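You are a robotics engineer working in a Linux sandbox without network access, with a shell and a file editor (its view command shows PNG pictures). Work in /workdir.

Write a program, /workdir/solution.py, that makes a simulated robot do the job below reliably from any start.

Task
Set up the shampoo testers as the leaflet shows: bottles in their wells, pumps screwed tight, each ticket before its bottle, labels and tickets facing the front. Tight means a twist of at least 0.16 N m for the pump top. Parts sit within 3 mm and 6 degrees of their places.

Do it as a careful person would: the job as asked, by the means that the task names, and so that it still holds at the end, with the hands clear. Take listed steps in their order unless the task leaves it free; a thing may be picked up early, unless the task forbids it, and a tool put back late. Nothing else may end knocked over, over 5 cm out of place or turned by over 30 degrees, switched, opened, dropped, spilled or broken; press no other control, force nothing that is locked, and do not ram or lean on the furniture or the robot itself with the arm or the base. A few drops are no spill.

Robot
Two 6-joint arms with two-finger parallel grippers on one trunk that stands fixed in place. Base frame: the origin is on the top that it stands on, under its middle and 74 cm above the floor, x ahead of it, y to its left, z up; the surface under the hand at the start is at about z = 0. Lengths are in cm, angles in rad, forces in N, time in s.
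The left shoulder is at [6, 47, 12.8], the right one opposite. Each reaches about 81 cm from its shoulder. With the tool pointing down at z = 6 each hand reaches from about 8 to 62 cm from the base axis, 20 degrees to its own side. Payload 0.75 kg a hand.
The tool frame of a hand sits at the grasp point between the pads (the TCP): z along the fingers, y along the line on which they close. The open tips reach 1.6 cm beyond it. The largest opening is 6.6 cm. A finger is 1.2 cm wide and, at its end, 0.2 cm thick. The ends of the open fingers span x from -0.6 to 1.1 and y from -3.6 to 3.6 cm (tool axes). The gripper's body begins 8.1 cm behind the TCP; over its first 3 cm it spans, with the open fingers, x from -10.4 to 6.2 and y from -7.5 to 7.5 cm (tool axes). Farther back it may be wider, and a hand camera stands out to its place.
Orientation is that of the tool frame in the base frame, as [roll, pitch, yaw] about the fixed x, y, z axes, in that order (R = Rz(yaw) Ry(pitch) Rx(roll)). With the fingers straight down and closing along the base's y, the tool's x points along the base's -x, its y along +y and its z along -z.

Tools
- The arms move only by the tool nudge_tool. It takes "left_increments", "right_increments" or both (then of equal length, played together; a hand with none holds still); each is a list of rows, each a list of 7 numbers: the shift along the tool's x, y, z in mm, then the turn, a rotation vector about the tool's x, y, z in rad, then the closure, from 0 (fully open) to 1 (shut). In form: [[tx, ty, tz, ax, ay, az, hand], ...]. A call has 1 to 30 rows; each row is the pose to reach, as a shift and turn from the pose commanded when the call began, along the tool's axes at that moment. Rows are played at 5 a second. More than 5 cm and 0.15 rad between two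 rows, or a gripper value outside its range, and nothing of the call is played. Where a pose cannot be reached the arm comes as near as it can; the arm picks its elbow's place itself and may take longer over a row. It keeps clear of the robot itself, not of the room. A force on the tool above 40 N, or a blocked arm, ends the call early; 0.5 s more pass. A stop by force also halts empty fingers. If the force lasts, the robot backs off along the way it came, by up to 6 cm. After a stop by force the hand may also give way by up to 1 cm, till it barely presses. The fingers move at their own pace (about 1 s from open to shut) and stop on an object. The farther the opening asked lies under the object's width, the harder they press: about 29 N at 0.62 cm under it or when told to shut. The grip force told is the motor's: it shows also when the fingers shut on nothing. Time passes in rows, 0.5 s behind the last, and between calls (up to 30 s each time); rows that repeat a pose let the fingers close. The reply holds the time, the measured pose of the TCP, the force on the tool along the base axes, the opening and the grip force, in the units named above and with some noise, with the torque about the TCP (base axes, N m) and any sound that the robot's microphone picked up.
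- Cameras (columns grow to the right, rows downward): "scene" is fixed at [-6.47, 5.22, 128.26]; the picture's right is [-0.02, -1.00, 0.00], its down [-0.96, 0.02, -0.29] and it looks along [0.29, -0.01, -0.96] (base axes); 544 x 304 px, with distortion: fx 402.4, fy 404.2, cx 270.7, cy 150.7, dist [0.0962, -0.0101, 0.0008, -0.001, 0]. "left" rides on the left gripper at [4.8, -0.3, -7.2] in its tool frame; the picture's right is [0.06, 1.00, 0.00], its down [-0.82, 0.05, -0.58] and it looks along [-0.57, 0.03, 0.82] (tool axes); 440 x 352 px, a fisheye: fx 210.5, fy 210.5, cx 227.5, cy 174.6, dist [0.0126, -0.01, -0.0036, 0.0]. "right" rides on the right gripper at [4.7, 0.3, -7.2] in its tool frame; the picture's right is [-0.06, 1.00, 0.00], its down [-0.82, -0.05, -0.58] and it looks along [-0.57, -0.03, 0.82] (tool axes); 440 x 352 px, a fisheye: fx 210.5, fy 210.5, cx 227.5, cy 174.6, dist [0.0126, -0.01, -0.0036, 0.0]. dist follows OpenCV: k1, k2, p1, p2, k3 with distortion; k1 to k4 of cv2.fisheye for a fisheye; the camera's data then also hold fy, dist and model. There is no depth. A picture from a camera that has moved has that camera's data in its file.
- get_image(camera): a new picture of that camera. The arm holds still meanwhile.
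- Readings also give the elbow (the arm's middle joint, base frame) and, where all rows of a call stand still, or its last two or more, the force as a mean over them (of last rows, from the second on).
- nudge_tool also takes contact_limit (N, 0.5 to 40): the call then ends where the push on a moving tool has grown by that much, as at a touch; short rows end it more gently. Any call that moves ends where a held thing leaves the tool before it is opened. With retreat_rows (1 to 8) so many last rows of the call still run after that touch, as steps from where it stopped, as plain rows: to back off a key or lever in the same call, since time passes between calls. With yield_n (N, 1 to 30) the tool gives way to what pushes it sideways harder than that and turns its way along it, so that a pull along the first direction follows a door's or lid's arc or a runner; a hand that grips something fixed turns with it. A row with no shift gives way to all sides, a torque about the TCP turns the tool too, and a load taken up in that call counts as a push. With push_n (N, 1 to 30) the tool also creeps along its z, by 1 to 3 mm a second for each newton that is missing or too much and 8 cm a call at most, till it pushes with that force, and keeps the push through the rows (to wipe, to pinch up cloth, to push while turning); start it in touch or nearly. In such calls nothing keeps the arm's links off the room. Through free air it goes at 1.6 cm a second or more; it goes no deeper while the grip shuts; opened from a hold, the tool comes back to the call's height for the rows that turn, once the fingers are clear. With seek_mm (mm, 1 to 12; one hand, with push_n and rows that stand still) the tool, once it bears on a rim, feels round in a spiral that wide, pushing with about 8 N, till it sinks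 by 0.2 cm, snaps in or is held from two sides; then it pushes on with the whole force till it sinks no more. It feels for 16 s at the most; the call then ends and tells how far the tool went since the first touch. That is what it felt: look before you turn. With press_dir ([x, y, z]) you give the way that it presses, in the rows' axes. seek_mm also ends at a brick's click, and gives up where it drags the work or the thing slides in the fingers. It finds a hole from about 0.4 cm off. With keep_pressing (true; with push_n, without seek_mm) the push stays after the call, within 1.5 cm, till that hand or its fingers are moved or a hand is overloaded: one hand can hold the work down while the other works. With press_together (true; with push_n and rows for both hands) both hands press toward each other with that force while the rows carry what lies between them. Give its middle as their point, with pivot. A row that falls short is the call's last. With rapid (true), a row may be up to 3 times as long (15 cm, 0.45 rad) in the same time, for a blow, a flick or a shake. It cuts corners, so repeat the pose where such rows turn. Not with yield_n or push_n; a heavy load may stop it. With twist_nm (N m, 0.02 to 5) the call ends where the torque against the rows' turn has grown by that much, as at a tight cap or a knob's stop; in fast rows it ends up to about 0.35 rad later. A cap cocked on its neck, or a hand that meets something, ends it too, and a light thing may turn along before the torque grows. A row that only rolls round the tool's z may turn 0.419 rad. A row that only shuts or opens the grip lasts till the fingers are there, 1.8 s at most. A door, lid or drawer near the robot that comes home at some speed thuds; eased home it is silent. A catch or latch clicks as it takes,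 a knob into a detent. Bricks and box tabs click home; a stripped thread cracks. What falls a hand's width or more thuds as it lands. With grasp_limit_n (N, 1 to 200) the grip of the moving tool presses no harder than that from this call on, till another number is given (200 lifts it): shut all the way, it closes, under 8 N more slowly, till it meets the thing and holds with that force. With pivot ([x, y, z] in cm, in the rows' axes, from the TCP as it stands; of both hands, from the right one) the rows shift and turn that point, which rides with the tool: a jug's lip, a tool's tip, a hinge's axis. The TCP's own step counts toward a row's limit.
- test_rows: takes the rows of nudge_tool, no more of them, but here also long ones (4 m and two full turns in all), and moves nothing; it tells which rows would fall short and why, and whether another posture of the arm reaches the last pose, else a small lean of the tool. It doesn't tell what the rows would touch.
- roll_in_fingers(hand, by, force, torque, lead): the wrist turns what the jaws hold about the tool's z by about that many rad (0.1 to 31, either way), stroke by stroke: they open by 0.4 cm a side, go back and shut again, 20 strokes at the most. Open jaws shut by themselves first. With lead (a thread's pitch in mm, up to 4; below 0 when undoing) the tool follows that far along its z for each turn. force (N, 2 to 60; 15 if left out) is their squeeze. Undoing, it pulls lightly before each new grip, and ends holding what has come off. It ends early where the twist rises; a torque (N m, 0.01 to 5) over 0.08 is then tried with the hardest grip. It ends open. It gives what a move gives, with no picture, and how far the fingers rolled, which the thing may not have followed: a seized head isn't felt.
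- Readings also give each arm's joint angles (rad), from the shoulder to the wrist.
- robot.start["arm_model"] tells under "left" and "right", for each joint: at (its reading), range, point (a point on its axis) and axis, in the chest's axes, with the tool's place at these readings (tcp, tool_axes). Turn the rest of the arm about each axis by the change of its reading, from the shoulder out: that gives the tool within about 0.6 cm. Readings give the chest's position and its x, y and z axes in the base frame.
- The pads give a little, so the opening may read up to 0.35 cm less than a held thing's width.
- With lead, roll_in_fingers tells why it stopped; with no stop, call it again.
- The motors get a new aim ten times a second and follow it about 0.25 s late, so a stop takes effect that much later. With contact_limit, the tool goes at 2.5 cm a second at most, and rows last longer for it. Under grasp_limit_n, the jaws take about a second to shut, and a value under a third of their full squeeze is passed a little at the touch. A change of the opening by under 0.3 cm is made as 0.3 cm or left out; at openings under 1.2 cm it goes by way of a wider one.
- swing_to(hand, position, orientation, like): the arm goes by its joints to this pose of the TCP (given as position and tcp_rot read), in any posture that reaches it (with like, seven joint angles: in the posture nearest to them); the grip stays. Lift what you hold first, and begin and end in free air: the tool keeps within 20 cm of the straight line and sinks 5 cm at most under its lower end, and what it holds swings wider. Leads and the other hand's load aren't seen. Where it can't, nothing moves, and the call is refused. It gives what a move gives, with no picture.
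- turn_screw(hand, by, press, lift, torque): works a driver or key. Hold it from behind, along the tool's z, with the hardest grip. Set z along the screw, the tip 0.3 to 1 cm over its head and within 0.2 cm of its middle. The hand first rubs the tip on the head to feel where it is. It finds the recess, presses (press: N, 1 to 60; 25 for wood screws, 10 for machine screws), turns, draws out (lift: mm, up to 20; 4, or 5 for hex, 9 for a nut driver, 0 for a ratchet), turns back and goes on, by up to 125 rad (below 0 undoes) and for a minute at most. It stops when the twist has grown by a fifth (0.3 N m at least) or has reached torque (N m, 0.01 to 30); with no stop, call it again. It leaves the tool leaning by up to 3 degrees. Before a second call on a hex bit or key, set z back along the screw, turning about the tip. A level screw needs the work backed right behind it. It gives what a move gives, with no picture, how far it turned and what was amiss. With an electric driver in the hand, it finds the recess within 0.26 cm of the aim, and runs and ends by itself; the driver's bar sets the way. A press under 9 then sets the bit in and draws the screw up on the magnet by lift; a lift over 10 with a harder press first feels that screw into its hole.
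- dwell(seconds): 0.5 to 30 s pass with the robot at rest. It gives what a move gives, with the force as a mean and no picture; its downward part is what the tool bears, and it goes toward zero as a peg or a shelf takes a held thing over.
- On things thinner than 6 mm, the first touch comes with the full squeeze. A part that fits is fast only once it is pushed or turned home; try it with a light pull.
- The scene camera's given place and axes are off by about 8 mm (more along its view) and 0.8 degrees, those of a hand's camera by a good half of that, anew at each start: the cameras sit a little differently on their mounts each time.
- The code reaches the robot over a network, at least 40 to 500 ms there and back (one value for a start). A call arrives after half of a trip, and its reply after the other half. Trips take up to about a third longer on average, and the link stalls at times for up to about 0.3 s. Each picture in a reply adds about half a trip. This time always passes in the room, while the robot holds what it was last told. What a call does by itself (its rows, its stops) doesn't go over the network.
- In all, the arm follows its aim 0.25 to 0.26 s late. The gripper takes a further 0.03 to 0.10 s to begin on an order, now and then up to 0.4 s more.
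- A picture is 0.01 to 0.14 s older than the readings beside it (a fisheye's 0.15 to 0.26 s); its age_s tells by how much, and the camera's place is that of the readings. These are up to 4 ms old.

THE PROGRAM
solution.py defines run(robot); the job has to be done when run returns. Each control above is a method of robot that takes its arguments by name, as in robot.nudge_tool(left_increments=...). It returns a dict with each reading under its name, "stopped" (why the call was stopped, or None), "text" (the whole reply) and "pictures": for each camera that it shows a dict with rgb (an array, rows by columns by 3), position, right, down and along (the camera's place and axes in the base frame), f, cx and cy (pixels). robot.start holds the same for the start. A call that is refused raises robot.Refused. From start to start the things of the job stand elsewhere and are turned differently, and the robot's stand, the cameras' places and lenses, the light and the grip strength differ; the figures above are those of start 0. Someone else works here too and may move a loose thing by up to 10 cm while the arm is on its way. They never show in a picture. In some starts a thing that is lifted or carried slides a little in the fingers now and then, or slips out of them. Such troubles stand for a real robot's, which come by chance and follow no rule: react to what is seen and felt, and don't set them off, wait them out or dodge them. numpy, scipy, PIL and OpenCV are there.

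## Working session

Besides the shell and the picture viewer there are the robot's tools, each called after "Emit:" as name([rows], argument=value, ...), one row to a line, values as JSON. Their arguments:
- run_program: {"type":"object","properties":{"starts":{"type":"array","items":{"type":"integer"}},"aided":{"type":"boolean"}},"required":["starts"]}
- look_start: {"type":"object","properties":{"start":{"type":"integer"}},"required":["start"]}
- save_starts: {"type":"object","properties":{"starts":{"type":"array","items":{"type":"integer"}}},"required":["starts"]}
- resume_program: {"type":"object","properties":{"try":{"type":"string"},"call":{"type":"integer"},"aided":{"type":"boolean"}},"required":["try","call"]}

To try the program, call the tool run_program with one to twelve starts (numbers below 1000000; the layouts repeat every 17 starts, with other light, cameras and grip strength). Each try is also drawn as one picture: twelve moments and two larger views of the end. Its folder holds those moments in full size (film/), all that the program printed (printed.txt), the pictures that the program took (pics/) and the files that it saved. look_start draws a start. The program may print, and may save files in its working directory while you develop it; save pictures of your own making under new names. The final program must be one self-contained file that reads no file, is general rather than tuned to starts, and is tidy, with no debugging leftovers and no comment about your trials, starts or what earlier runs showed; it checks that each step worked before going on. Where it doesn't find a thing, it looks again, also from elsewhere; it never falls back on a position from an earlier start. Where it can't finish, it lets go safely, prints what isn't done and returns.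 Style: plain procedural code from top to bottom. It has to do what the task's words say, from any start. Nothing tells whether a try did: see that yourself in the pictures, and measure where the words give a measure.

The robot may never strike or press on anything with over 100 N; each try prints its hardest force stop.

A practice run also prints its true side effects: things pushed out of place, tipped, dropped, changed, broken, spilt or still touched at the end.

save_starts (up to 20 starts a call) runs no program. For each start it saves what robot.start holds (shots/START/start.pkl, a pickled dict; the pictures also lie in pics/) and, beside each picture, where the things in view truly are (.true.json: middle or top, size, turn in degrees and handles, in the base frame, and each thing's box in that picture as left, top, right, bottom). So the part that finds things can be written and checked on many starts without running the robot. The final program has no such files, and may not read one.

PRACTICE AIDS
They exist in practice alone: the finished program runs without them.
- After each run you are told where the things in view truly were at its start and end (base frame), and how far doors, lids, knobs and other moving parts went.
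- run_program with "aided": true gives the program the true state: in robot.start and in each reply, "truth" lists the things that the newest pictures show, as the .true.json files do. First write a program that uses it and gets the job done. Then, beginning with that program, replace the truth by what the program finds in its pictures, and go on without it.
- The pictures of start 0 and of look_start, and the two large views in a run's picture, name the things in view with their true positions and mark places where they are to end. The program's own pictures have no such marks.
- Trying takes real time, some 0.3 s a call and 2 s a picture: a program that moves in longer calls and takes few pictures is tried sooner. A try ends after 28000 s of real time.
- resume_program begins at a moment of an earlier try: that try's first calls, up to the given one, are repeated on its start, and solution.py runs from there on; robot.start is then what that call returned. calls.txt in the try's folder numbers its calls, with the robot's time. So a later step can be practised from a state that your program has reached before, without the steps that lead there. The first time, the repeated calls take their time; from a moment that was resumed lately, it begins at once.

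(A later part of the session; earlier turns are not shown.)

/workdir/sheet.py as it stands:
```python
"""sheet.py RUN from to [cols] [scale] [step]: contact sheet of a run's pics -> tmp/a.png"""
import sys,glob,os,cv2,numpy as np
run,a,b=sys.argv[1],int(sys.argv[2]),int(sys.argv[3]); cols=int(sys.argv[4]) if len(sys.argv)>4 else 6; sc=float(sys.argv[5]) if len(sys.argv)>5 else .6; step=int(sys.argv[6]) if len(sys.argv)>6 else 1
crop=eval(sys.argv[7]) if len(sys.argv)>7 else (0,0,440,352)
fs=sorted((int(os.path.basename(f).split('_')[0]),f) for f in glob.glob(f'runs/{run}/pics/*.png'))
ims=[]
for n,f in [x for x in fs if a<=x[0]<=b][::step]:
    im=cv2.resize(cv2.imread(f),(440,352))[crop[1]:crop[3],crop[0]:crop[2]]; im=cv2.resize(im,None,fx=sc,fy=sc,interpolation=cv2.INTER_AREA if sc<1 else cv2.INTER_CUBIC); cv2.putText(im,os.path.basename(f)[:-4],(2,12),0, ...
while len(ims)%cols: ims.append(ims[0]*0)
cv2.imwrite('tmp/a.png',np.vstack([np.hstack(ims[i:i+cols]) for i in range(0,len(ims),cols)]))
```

View /workdir/tmp/all0.png

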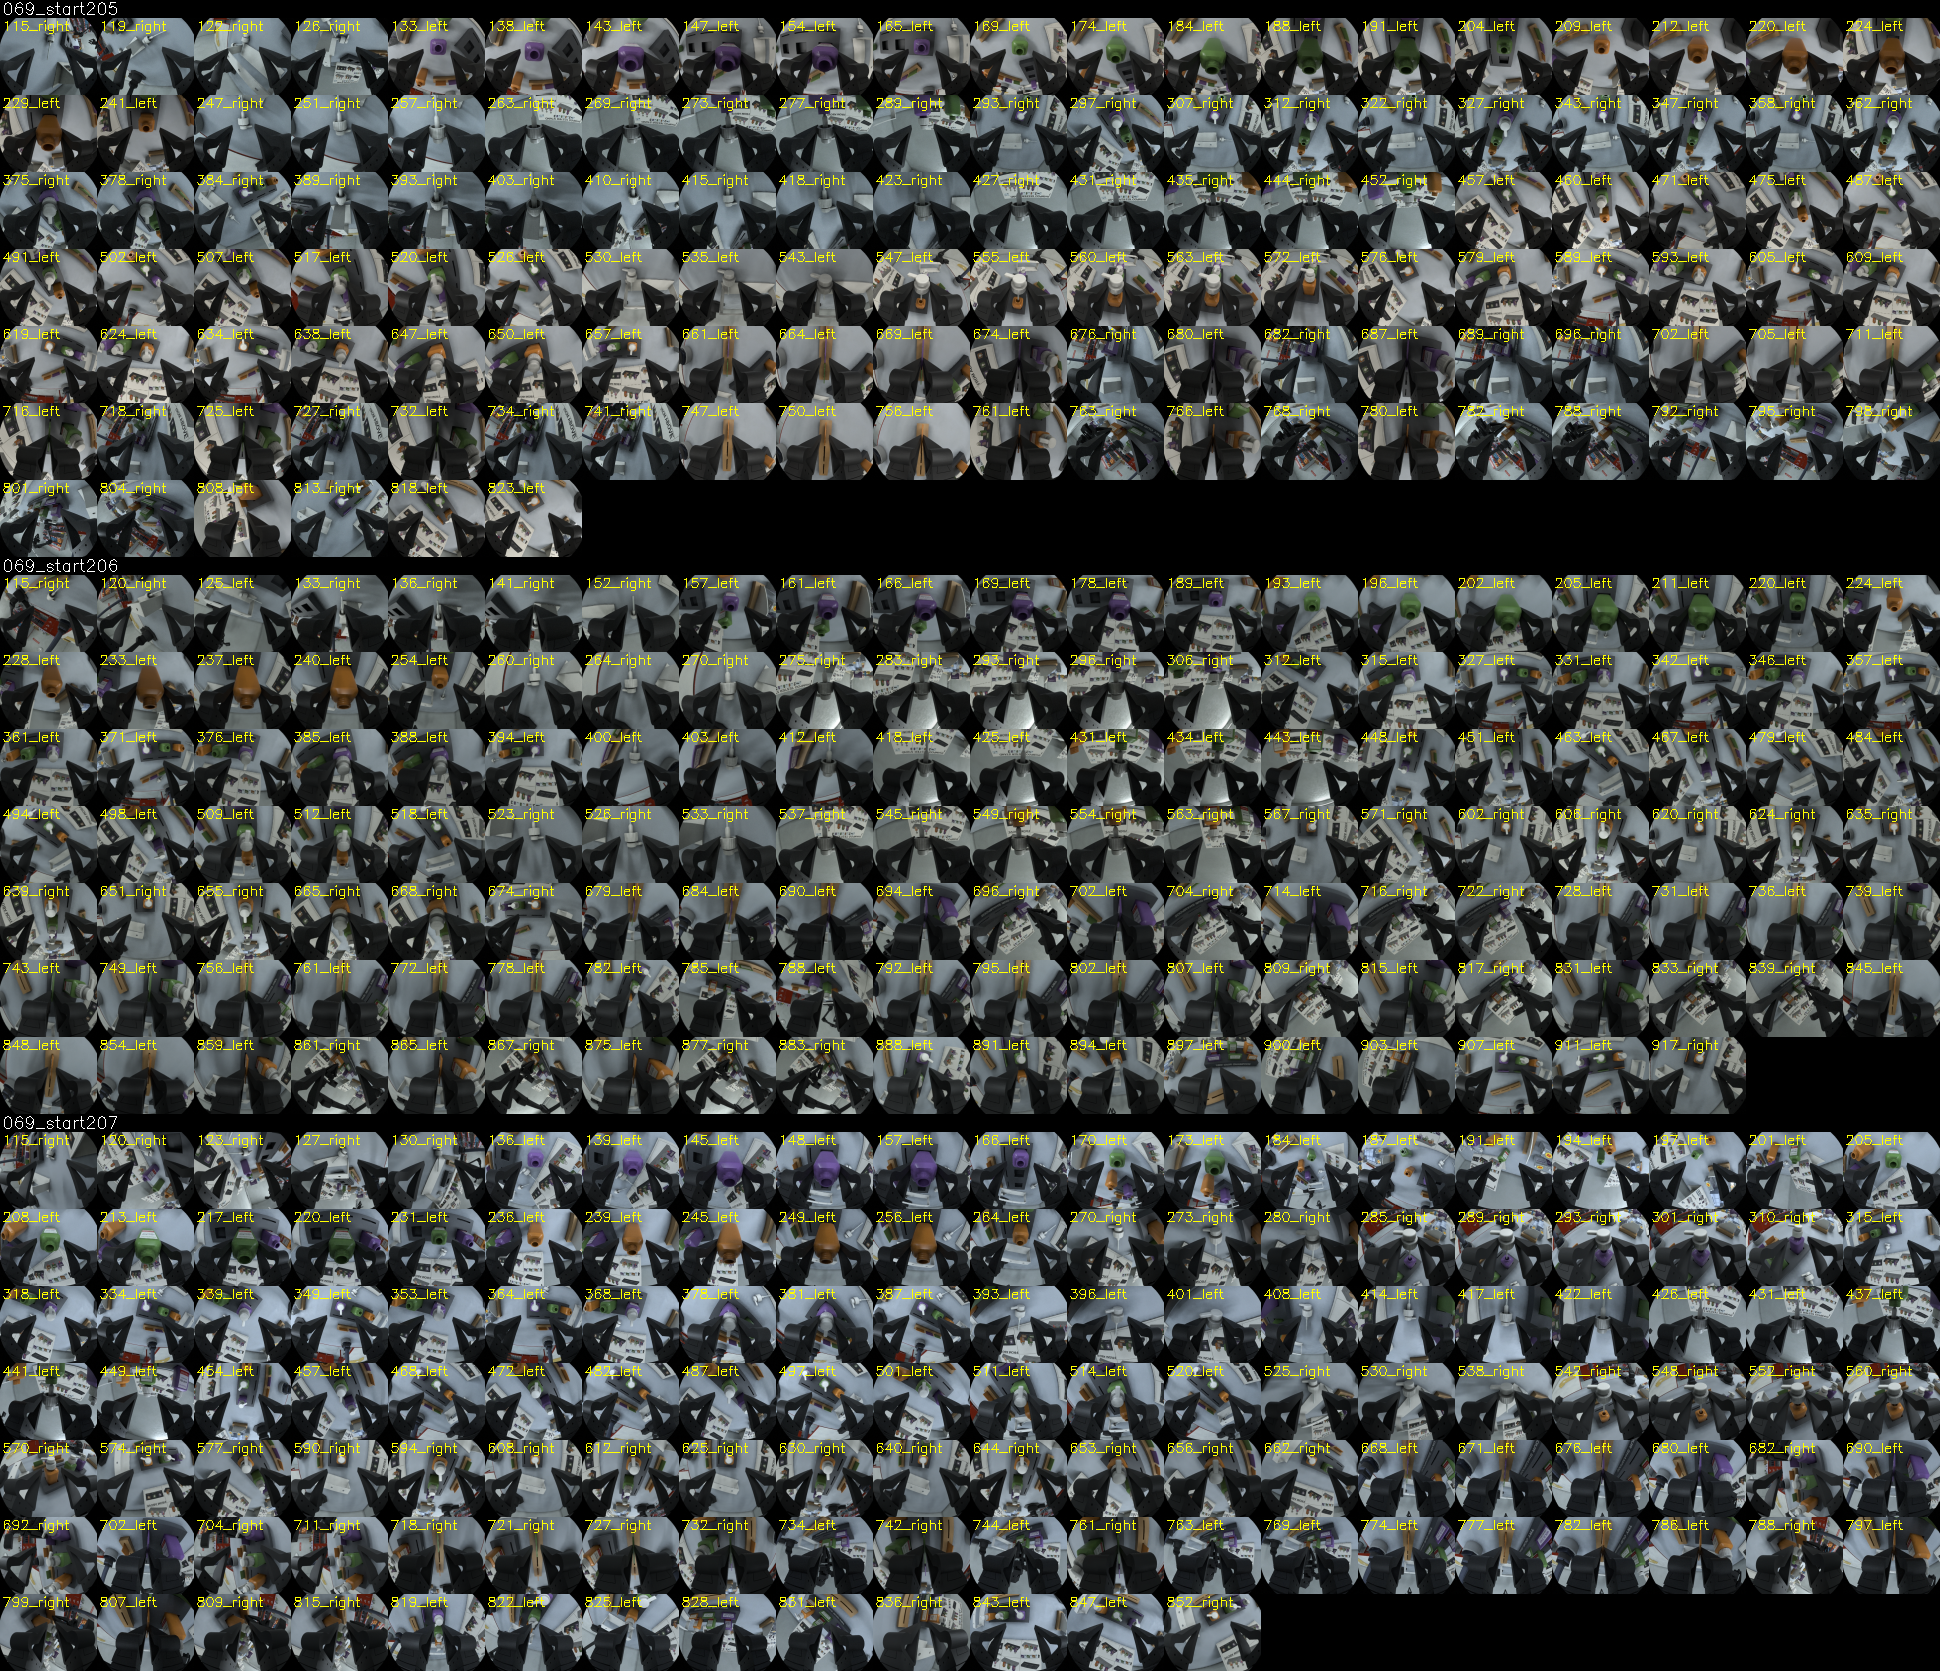

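View /workdir/tmp/all1.png

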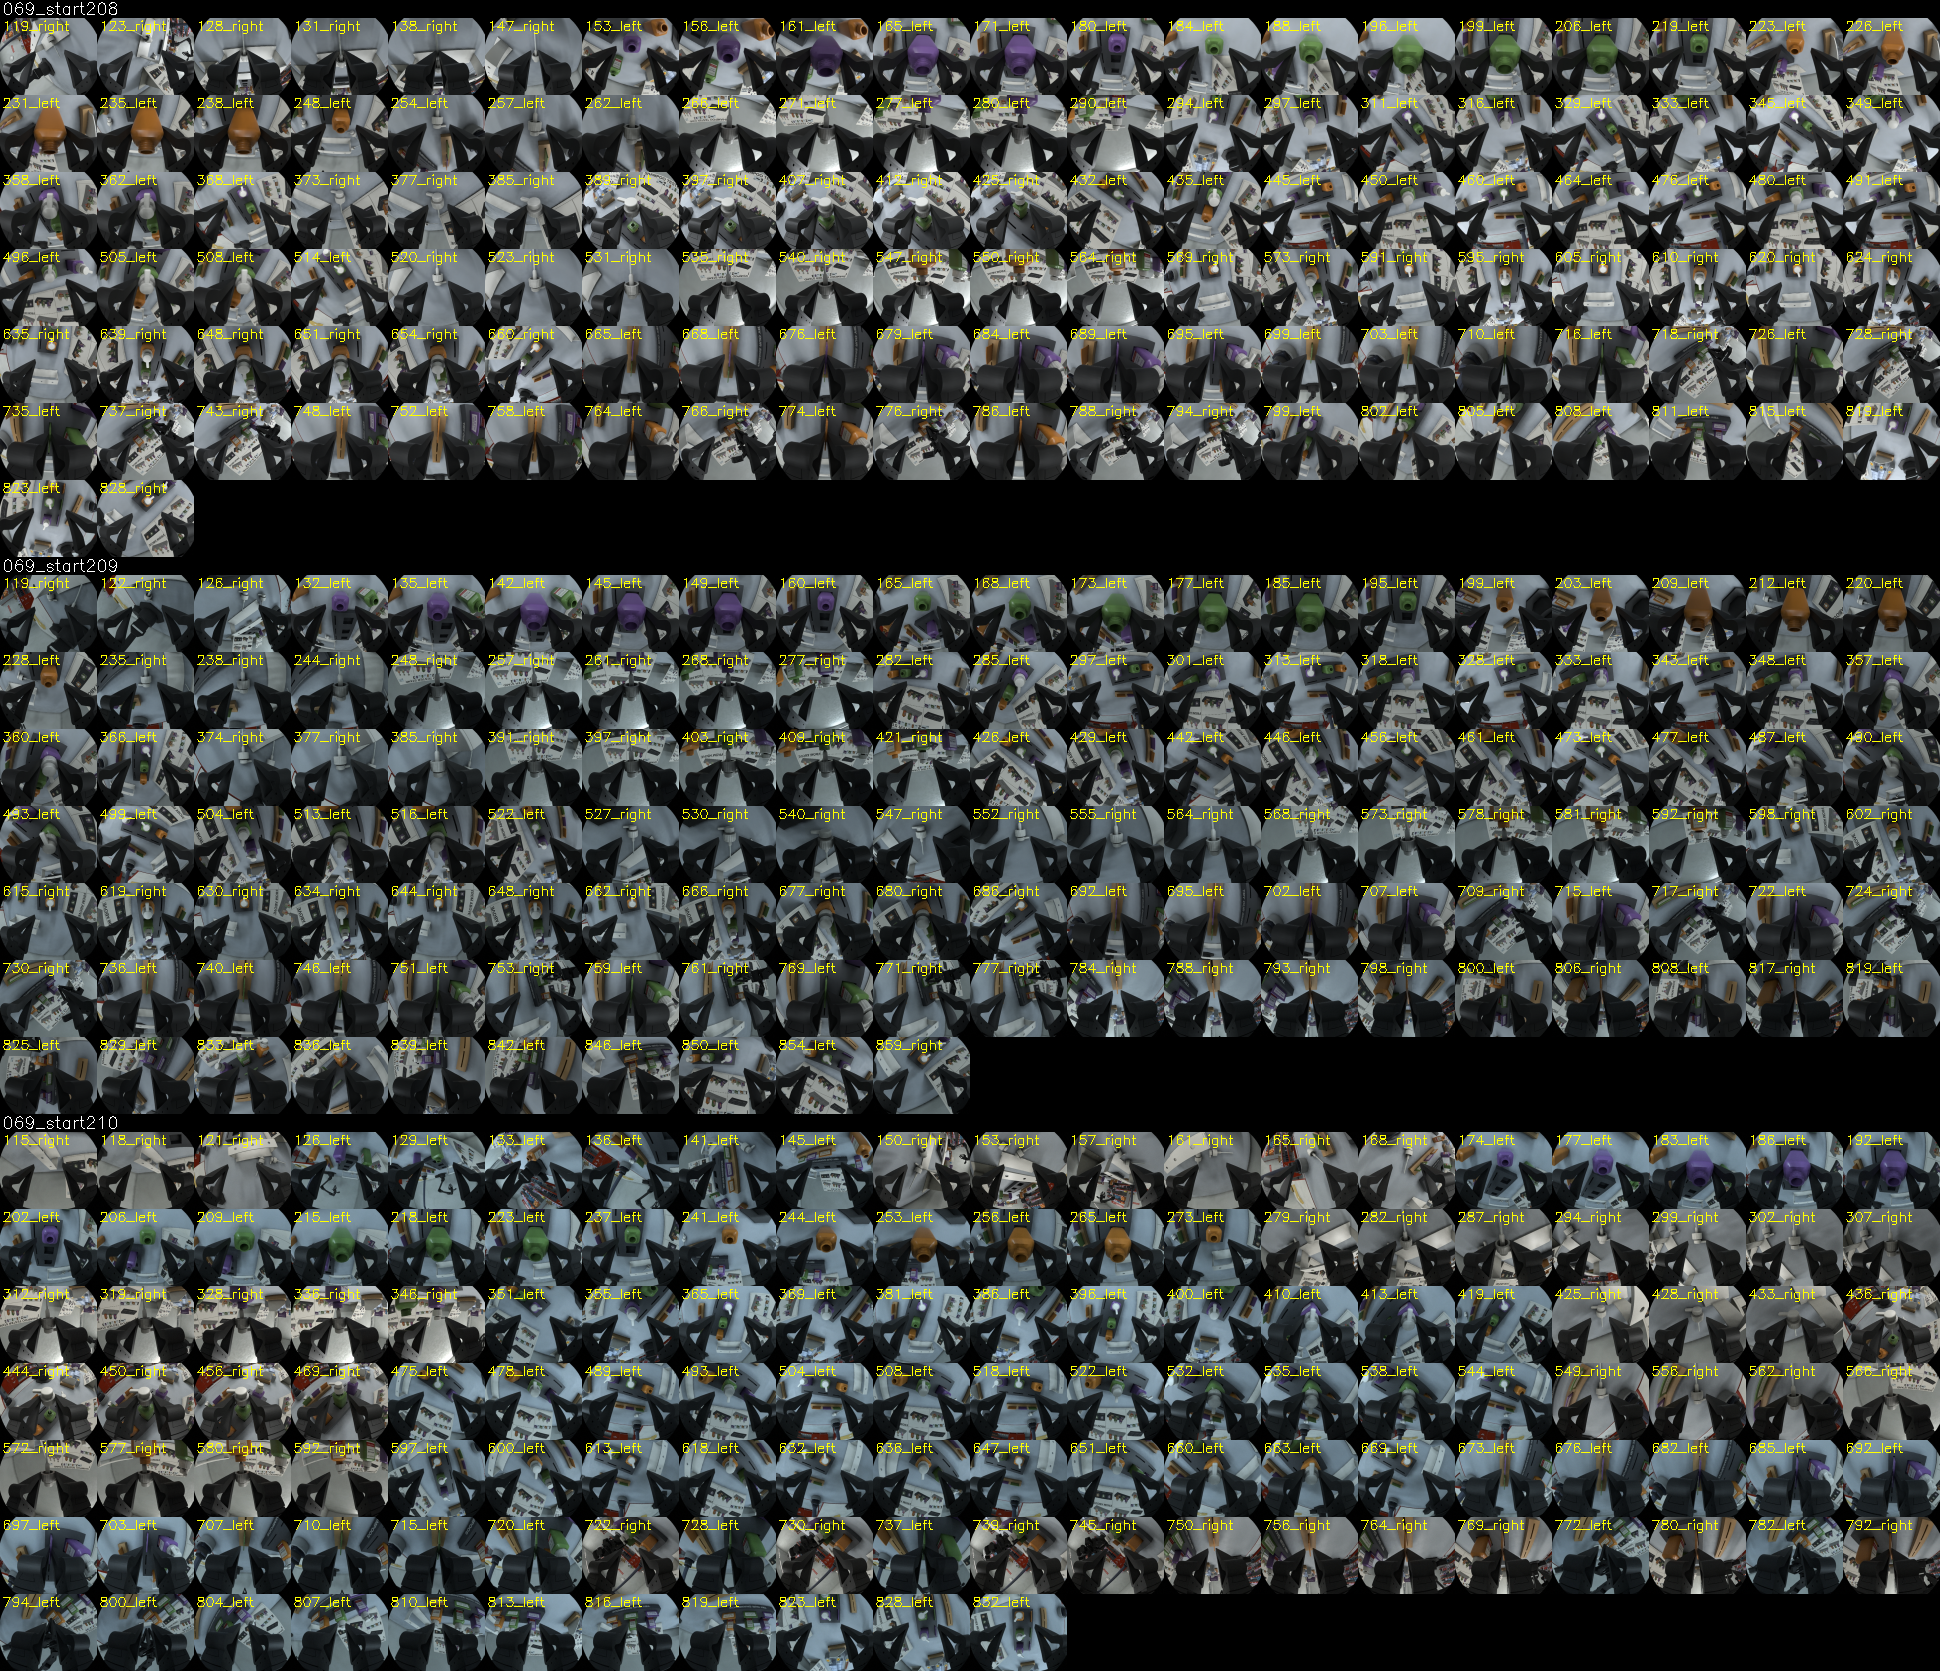

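View /workdir/tmp/all2.png

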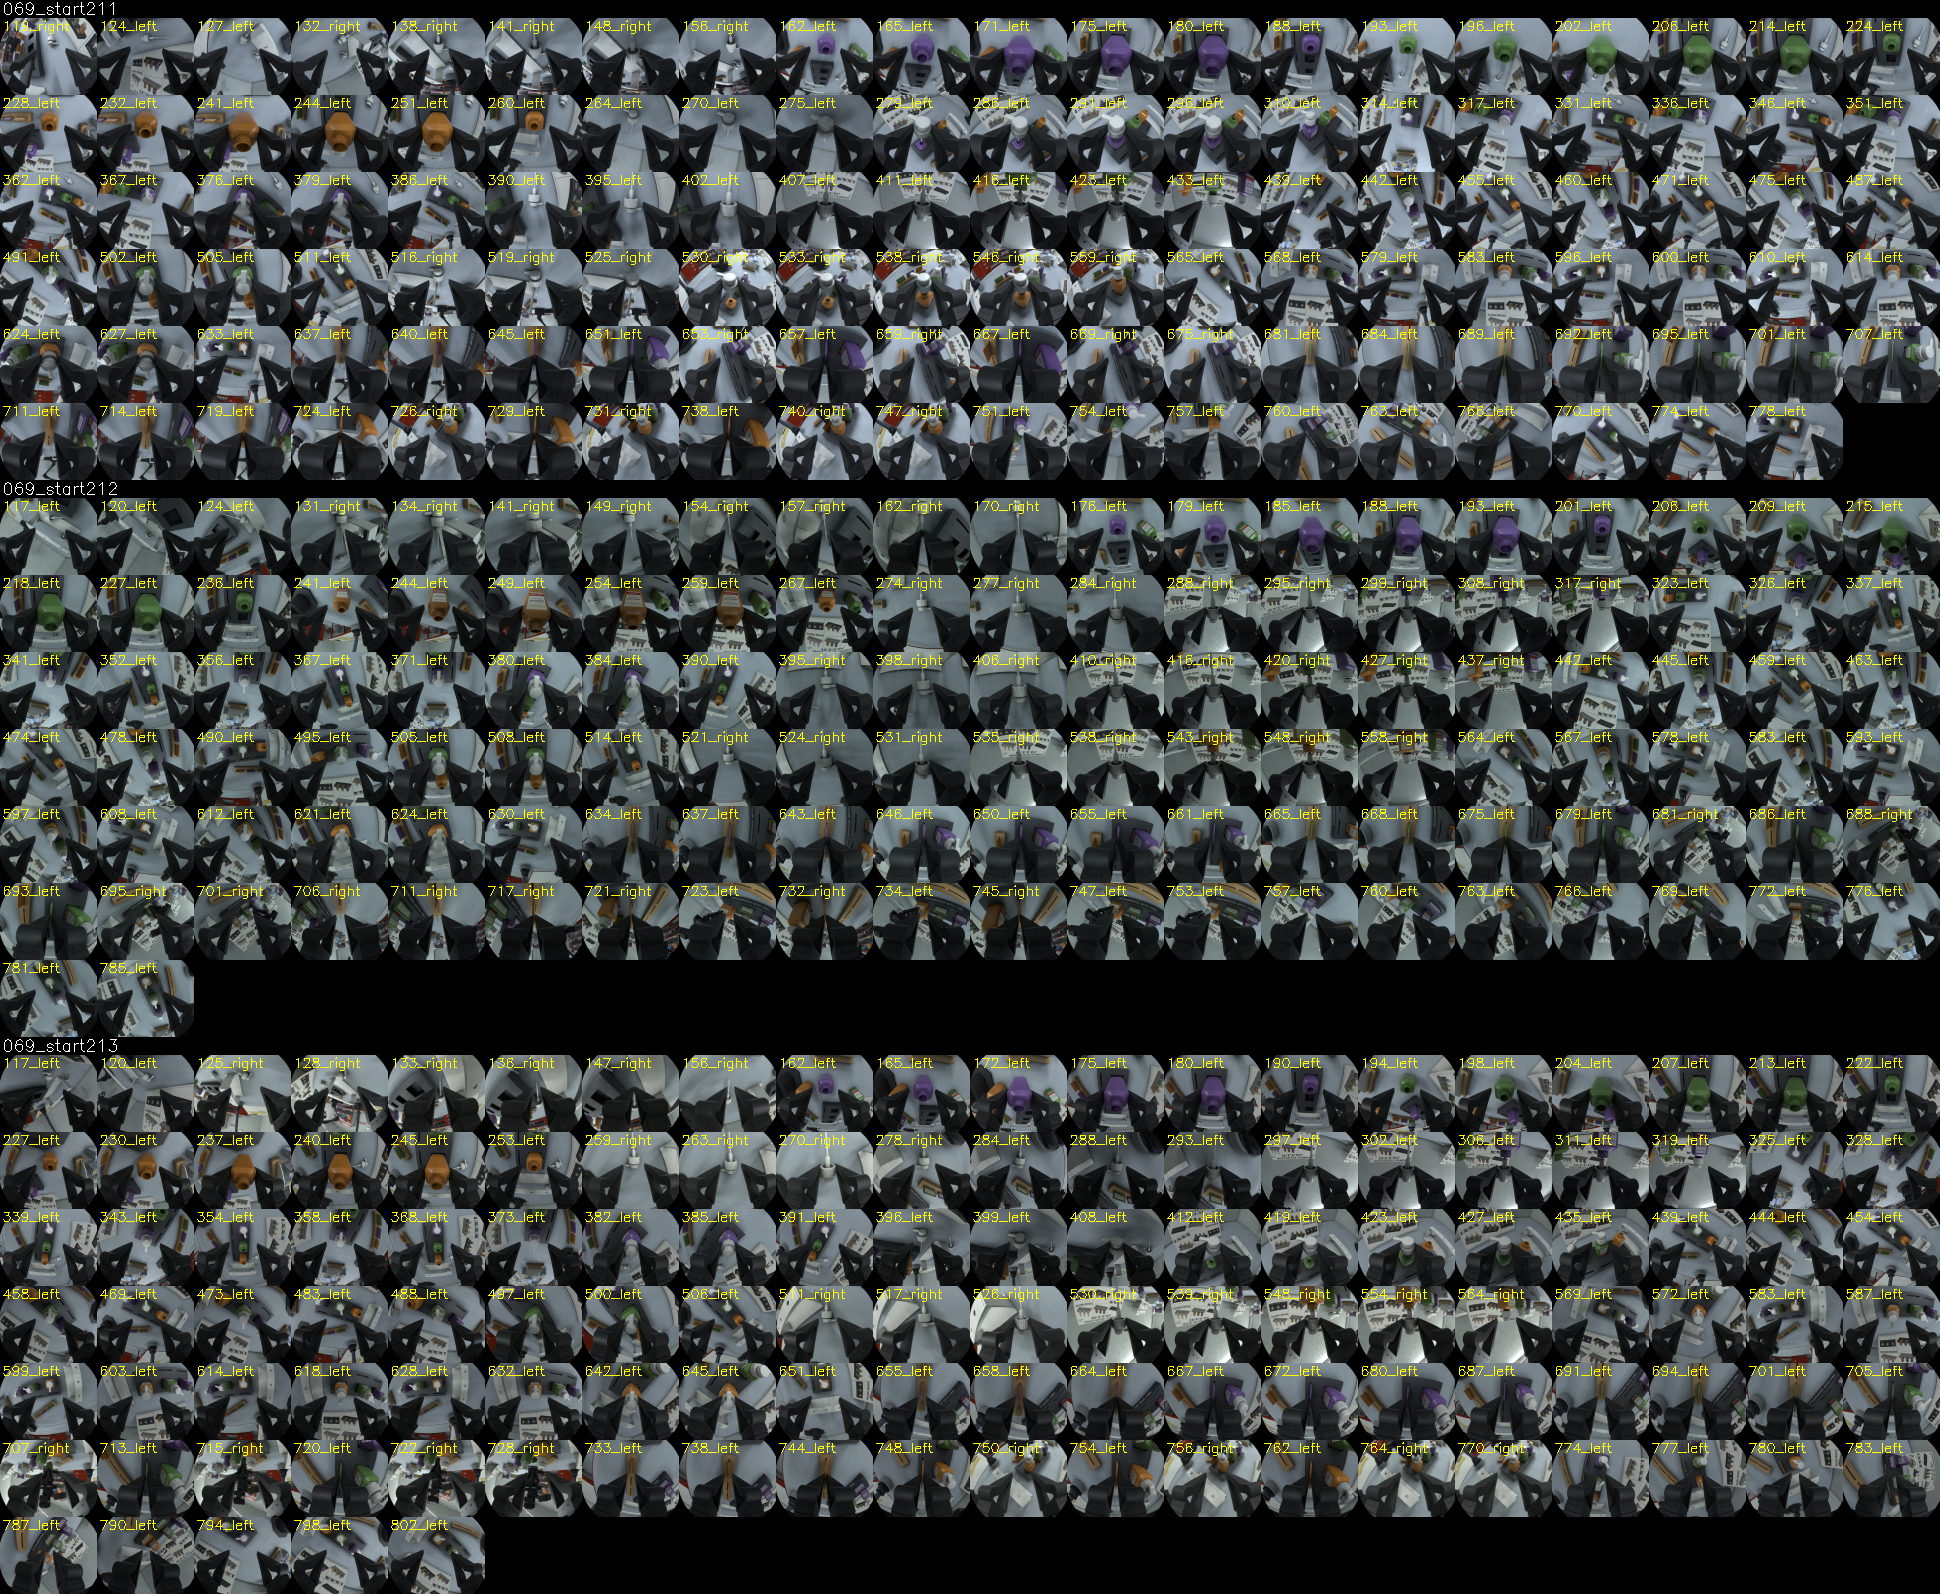

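View /workdir/tmp/all3.png

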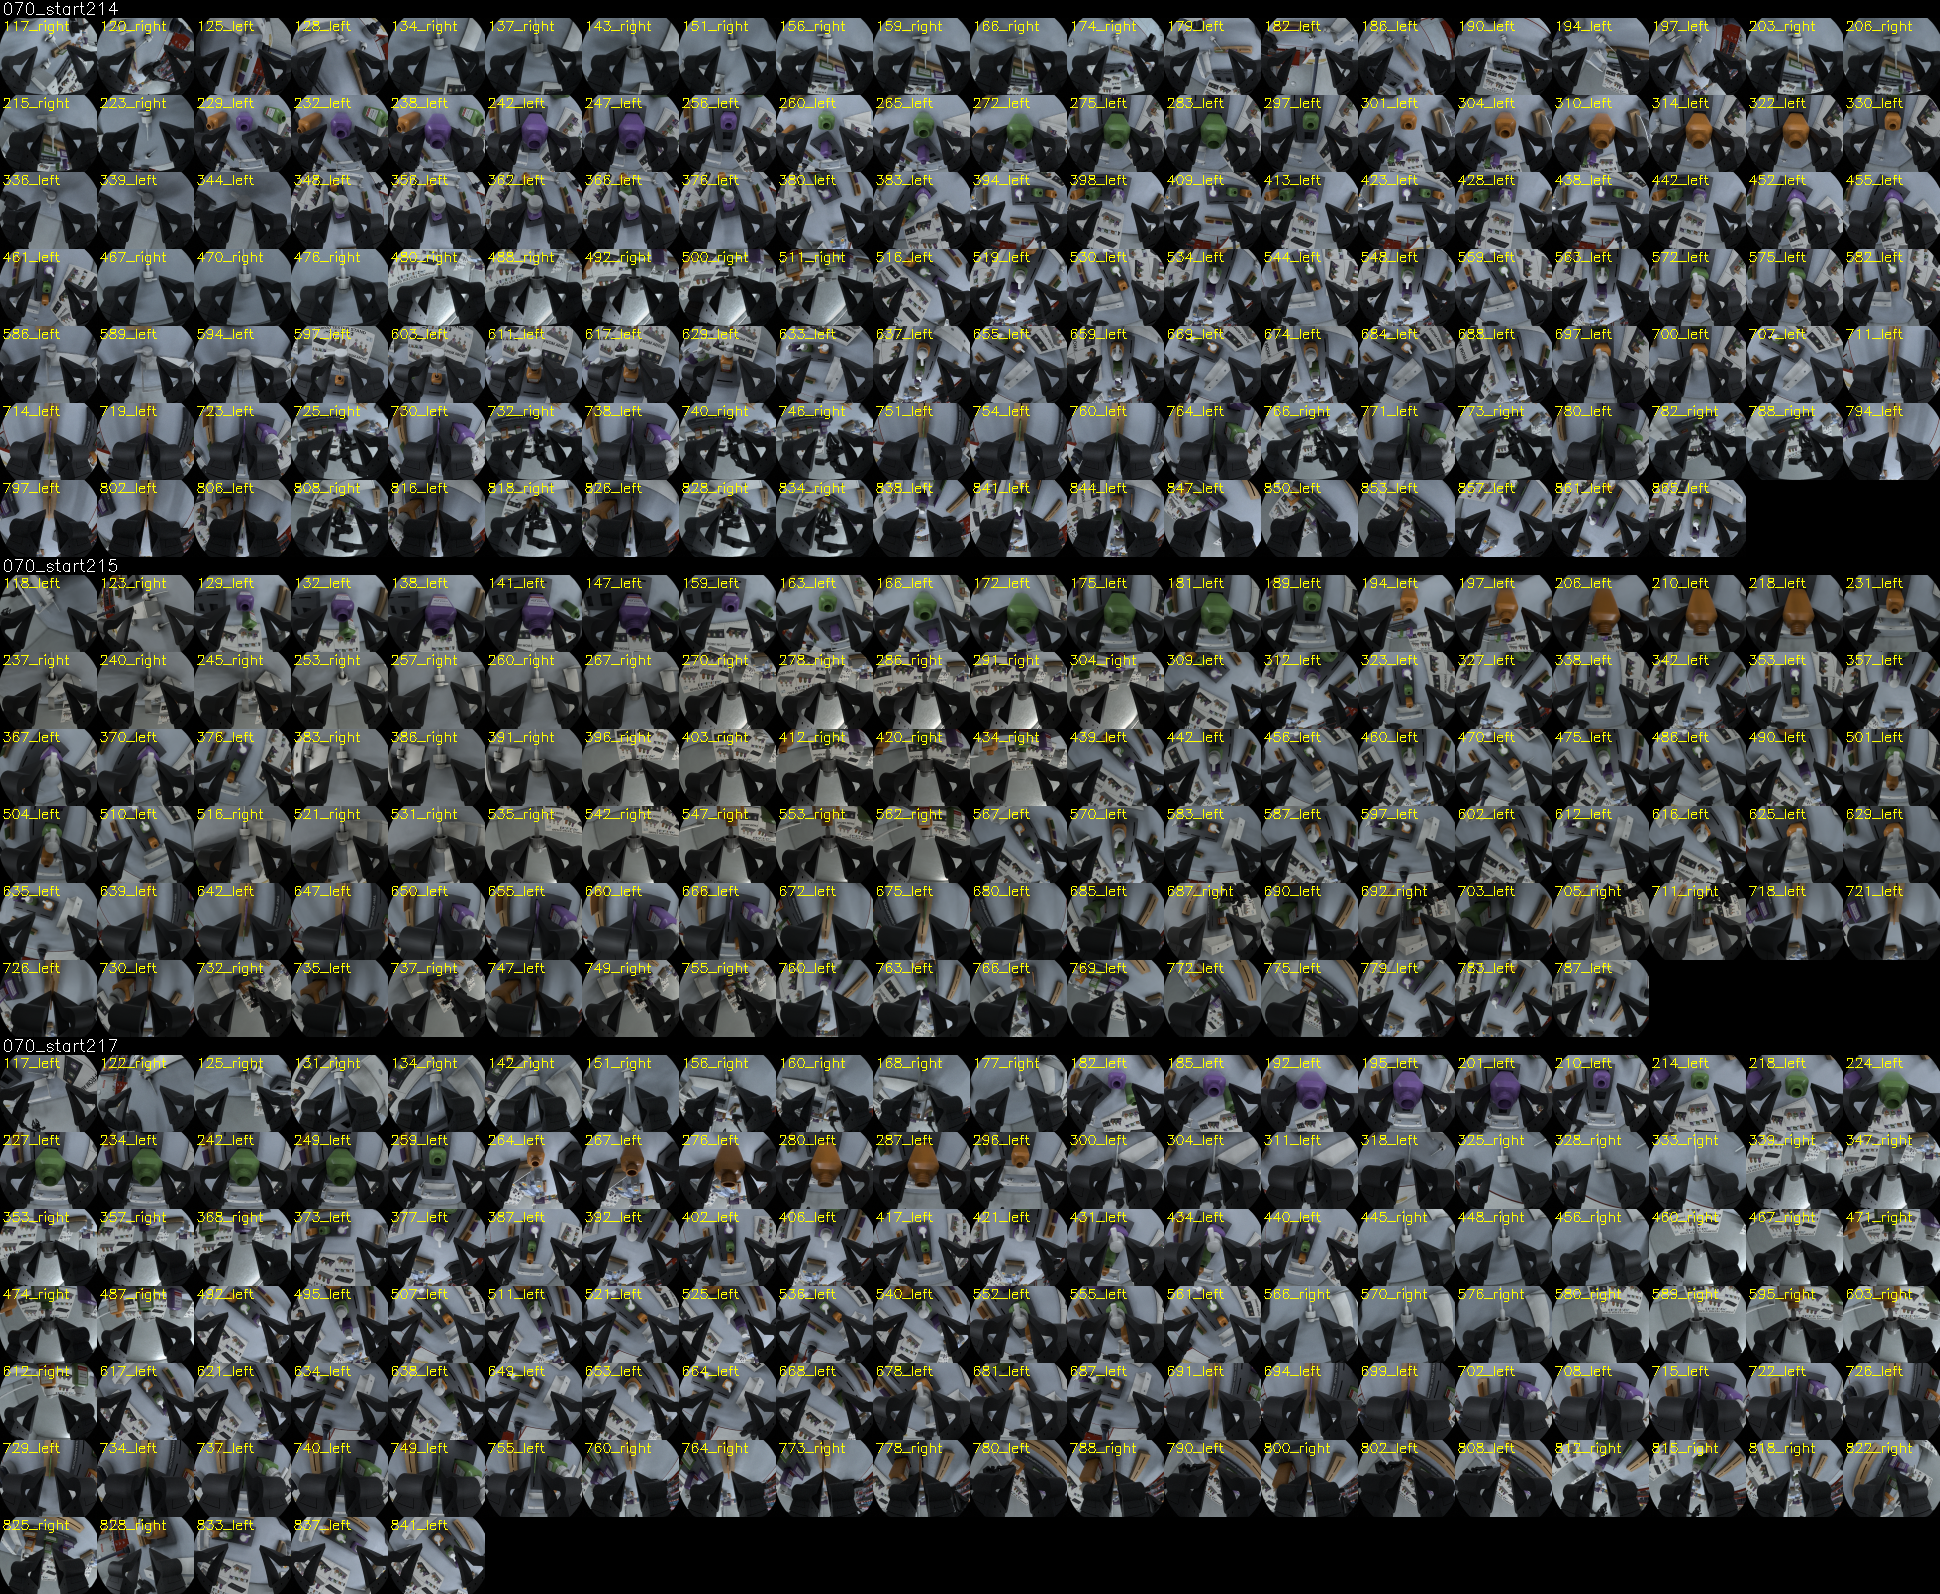

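View /workdir/tmp/all4.png

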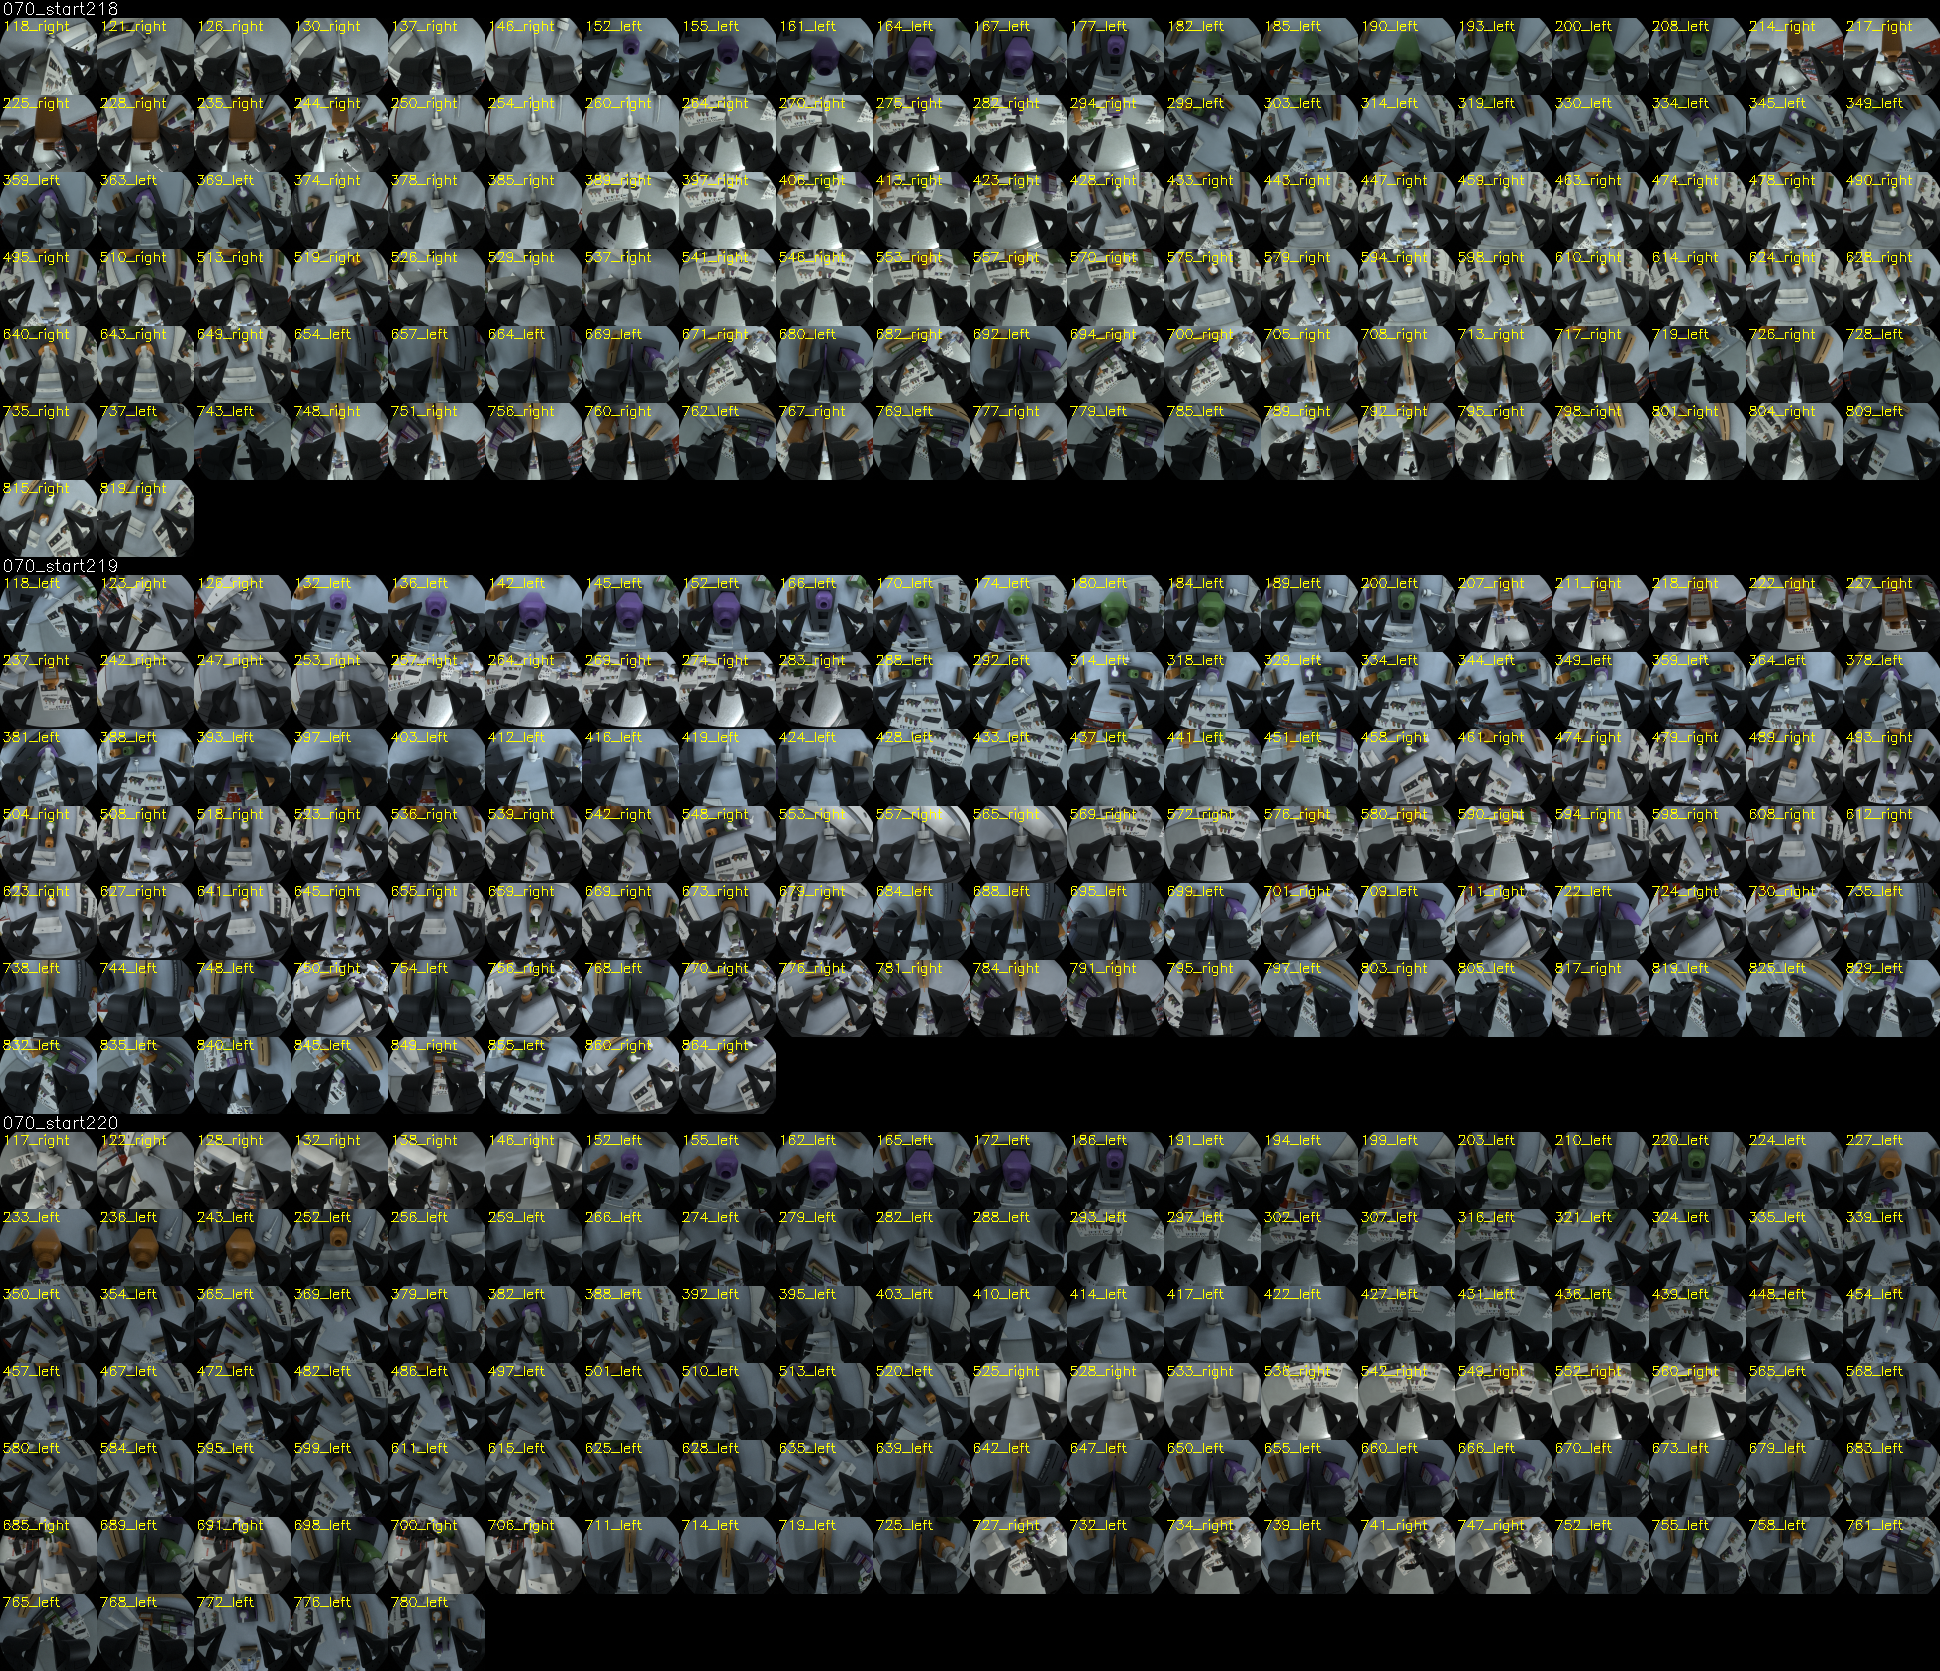

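```bash
cd /workdir && python sheet.py 069_start207 170 213 5 .7 && cp tmp/a.png tmp/s1.png && python sheet.py 070_start214 156 223 5 .7 && python -c "
import cv2,numpy as np;cv2.imwrite('tmp/a.png',np.vstack([cv2.imread('tmp/s1.png'),cv2.imread('tmp/a.png')]))"; sed -n 168,186p runs/069_start207/calls.txt | tr '\n' ';'; echo; sed -n 160,176p runs/070_start214/calls.txt | tr '\n' ';'; echo; sed -n '/^def pick_up/,/^def line_up/p' solution.py | head -60
```

```text
168 446.8 s nudge_tool;169 448.2 s dwell;170 448.6 s get_image;171 451.1 s nudge_tool;172 452.5 s dwell;173 452.8 s get_image;174 455.3 s nudge_tool;175 457.9 s nudge_tool;176 460.2 s nudge_tool;177 461.5 s dwell;178 461.9 s get_image;179 467.5 s nudge_tool;180 468.9 s dwell;181 469.2 s get_image;182 471.5 s nudge_tool;183 472.9 s dwell;184 473.2 s get_image;185 475.0 s nudge_tool;186 476.4 s nudge_tool;
160 424.9 s nudge_tool;161 426.0 s dwell;162 426.1 s get_image;163 450.7 s nudge_tool;164 454.8 s nudge_tool;165 461.1 s nudge_tool;166 462.2 s dwell;167 462.3 s get_image;168 464.6 s nudge_tool;169 465.7 s dwell;170 465.8 s get_image;171 468.2 s nudge_tool;172 469.4 s nudge_tool;173 470.6 s nudge_tool;174 471.9 s nudge_tool;175 473.1 s nudge_tool;176 474.9 s nudge_tool;
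def pick_up(robot, name, plan):
    """Tells whether the part is now in the hand and lifted."""
    side, grasp = plan['side'], plan['grasp']
    if not close_in(robot, name, plan):
        return False
    if grasp['pinch']:
        slide(robot, side, place(name) @ shift(y=grasp['pinch']) @ grasp['T'], .4)
    force = PINCH_FORCE if grasp['pinch'] else GRIP_FORCE[family(name)]
    opening = set_opening(robot, side, 0, grasp_limit_n=force)[side + '_opening']
    note_grip(name, side)
    if abs(opening - grasp['width']) < .5 and is_held(plan):
        slide(robot, side, shift(z=lift_of(name)) @ place(side))
        if is_held(plan):
            look(robot, side, [name], .4)
            return True
    let_go(robot, side, grasp['opening'])
    return False


def tool_over(name, plan, height):
    """The pose of the tool that holds the part this high over its next place.

    A pump keeps the planned roll of the hand, and on the top it levels itself."""
    T = shift(z=height) @ place(plan['support']) @ plan['to']
    if 'pump' in name:
        if not plan['support']:
            return T @ plan['grasp']['T']
        T = T @ pose(rz(yaw_of(plan['grasp']['T'] @ nodes[name]['T'])))
    return T @ inv(nodes[name]['T'])


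def offset_of(name, plan):
    return (place(name) - place(plan['support']) @ plan['to'])[:3, 3]


def look_at_load(robot, name, plan):
    """Looks at the held part and its next support. Returns which of them were seen.

    Of a ticket, the holding hand sees how it stands across its slot, the watching hand the rest."""
    side, support = plan['side'], plan['support']
    loosen(name, slack_of(name) / 16 if 'ticket' in name else spread(.05, 1))
    seen = set(look(robot, side, [name] + [support] * bool(support), .4)['found'])
    if plan['watched']:
        loosen(OTHER[side], spread(.2, .4))
        view = snapshot(robot, OTHER[side])
        if track(view, support, .4)['good'] and track(view, name, .4, slack_of(name))['good']:
            seen.add(name)
    return seen


def line_up(robot, name, plan, height):
```

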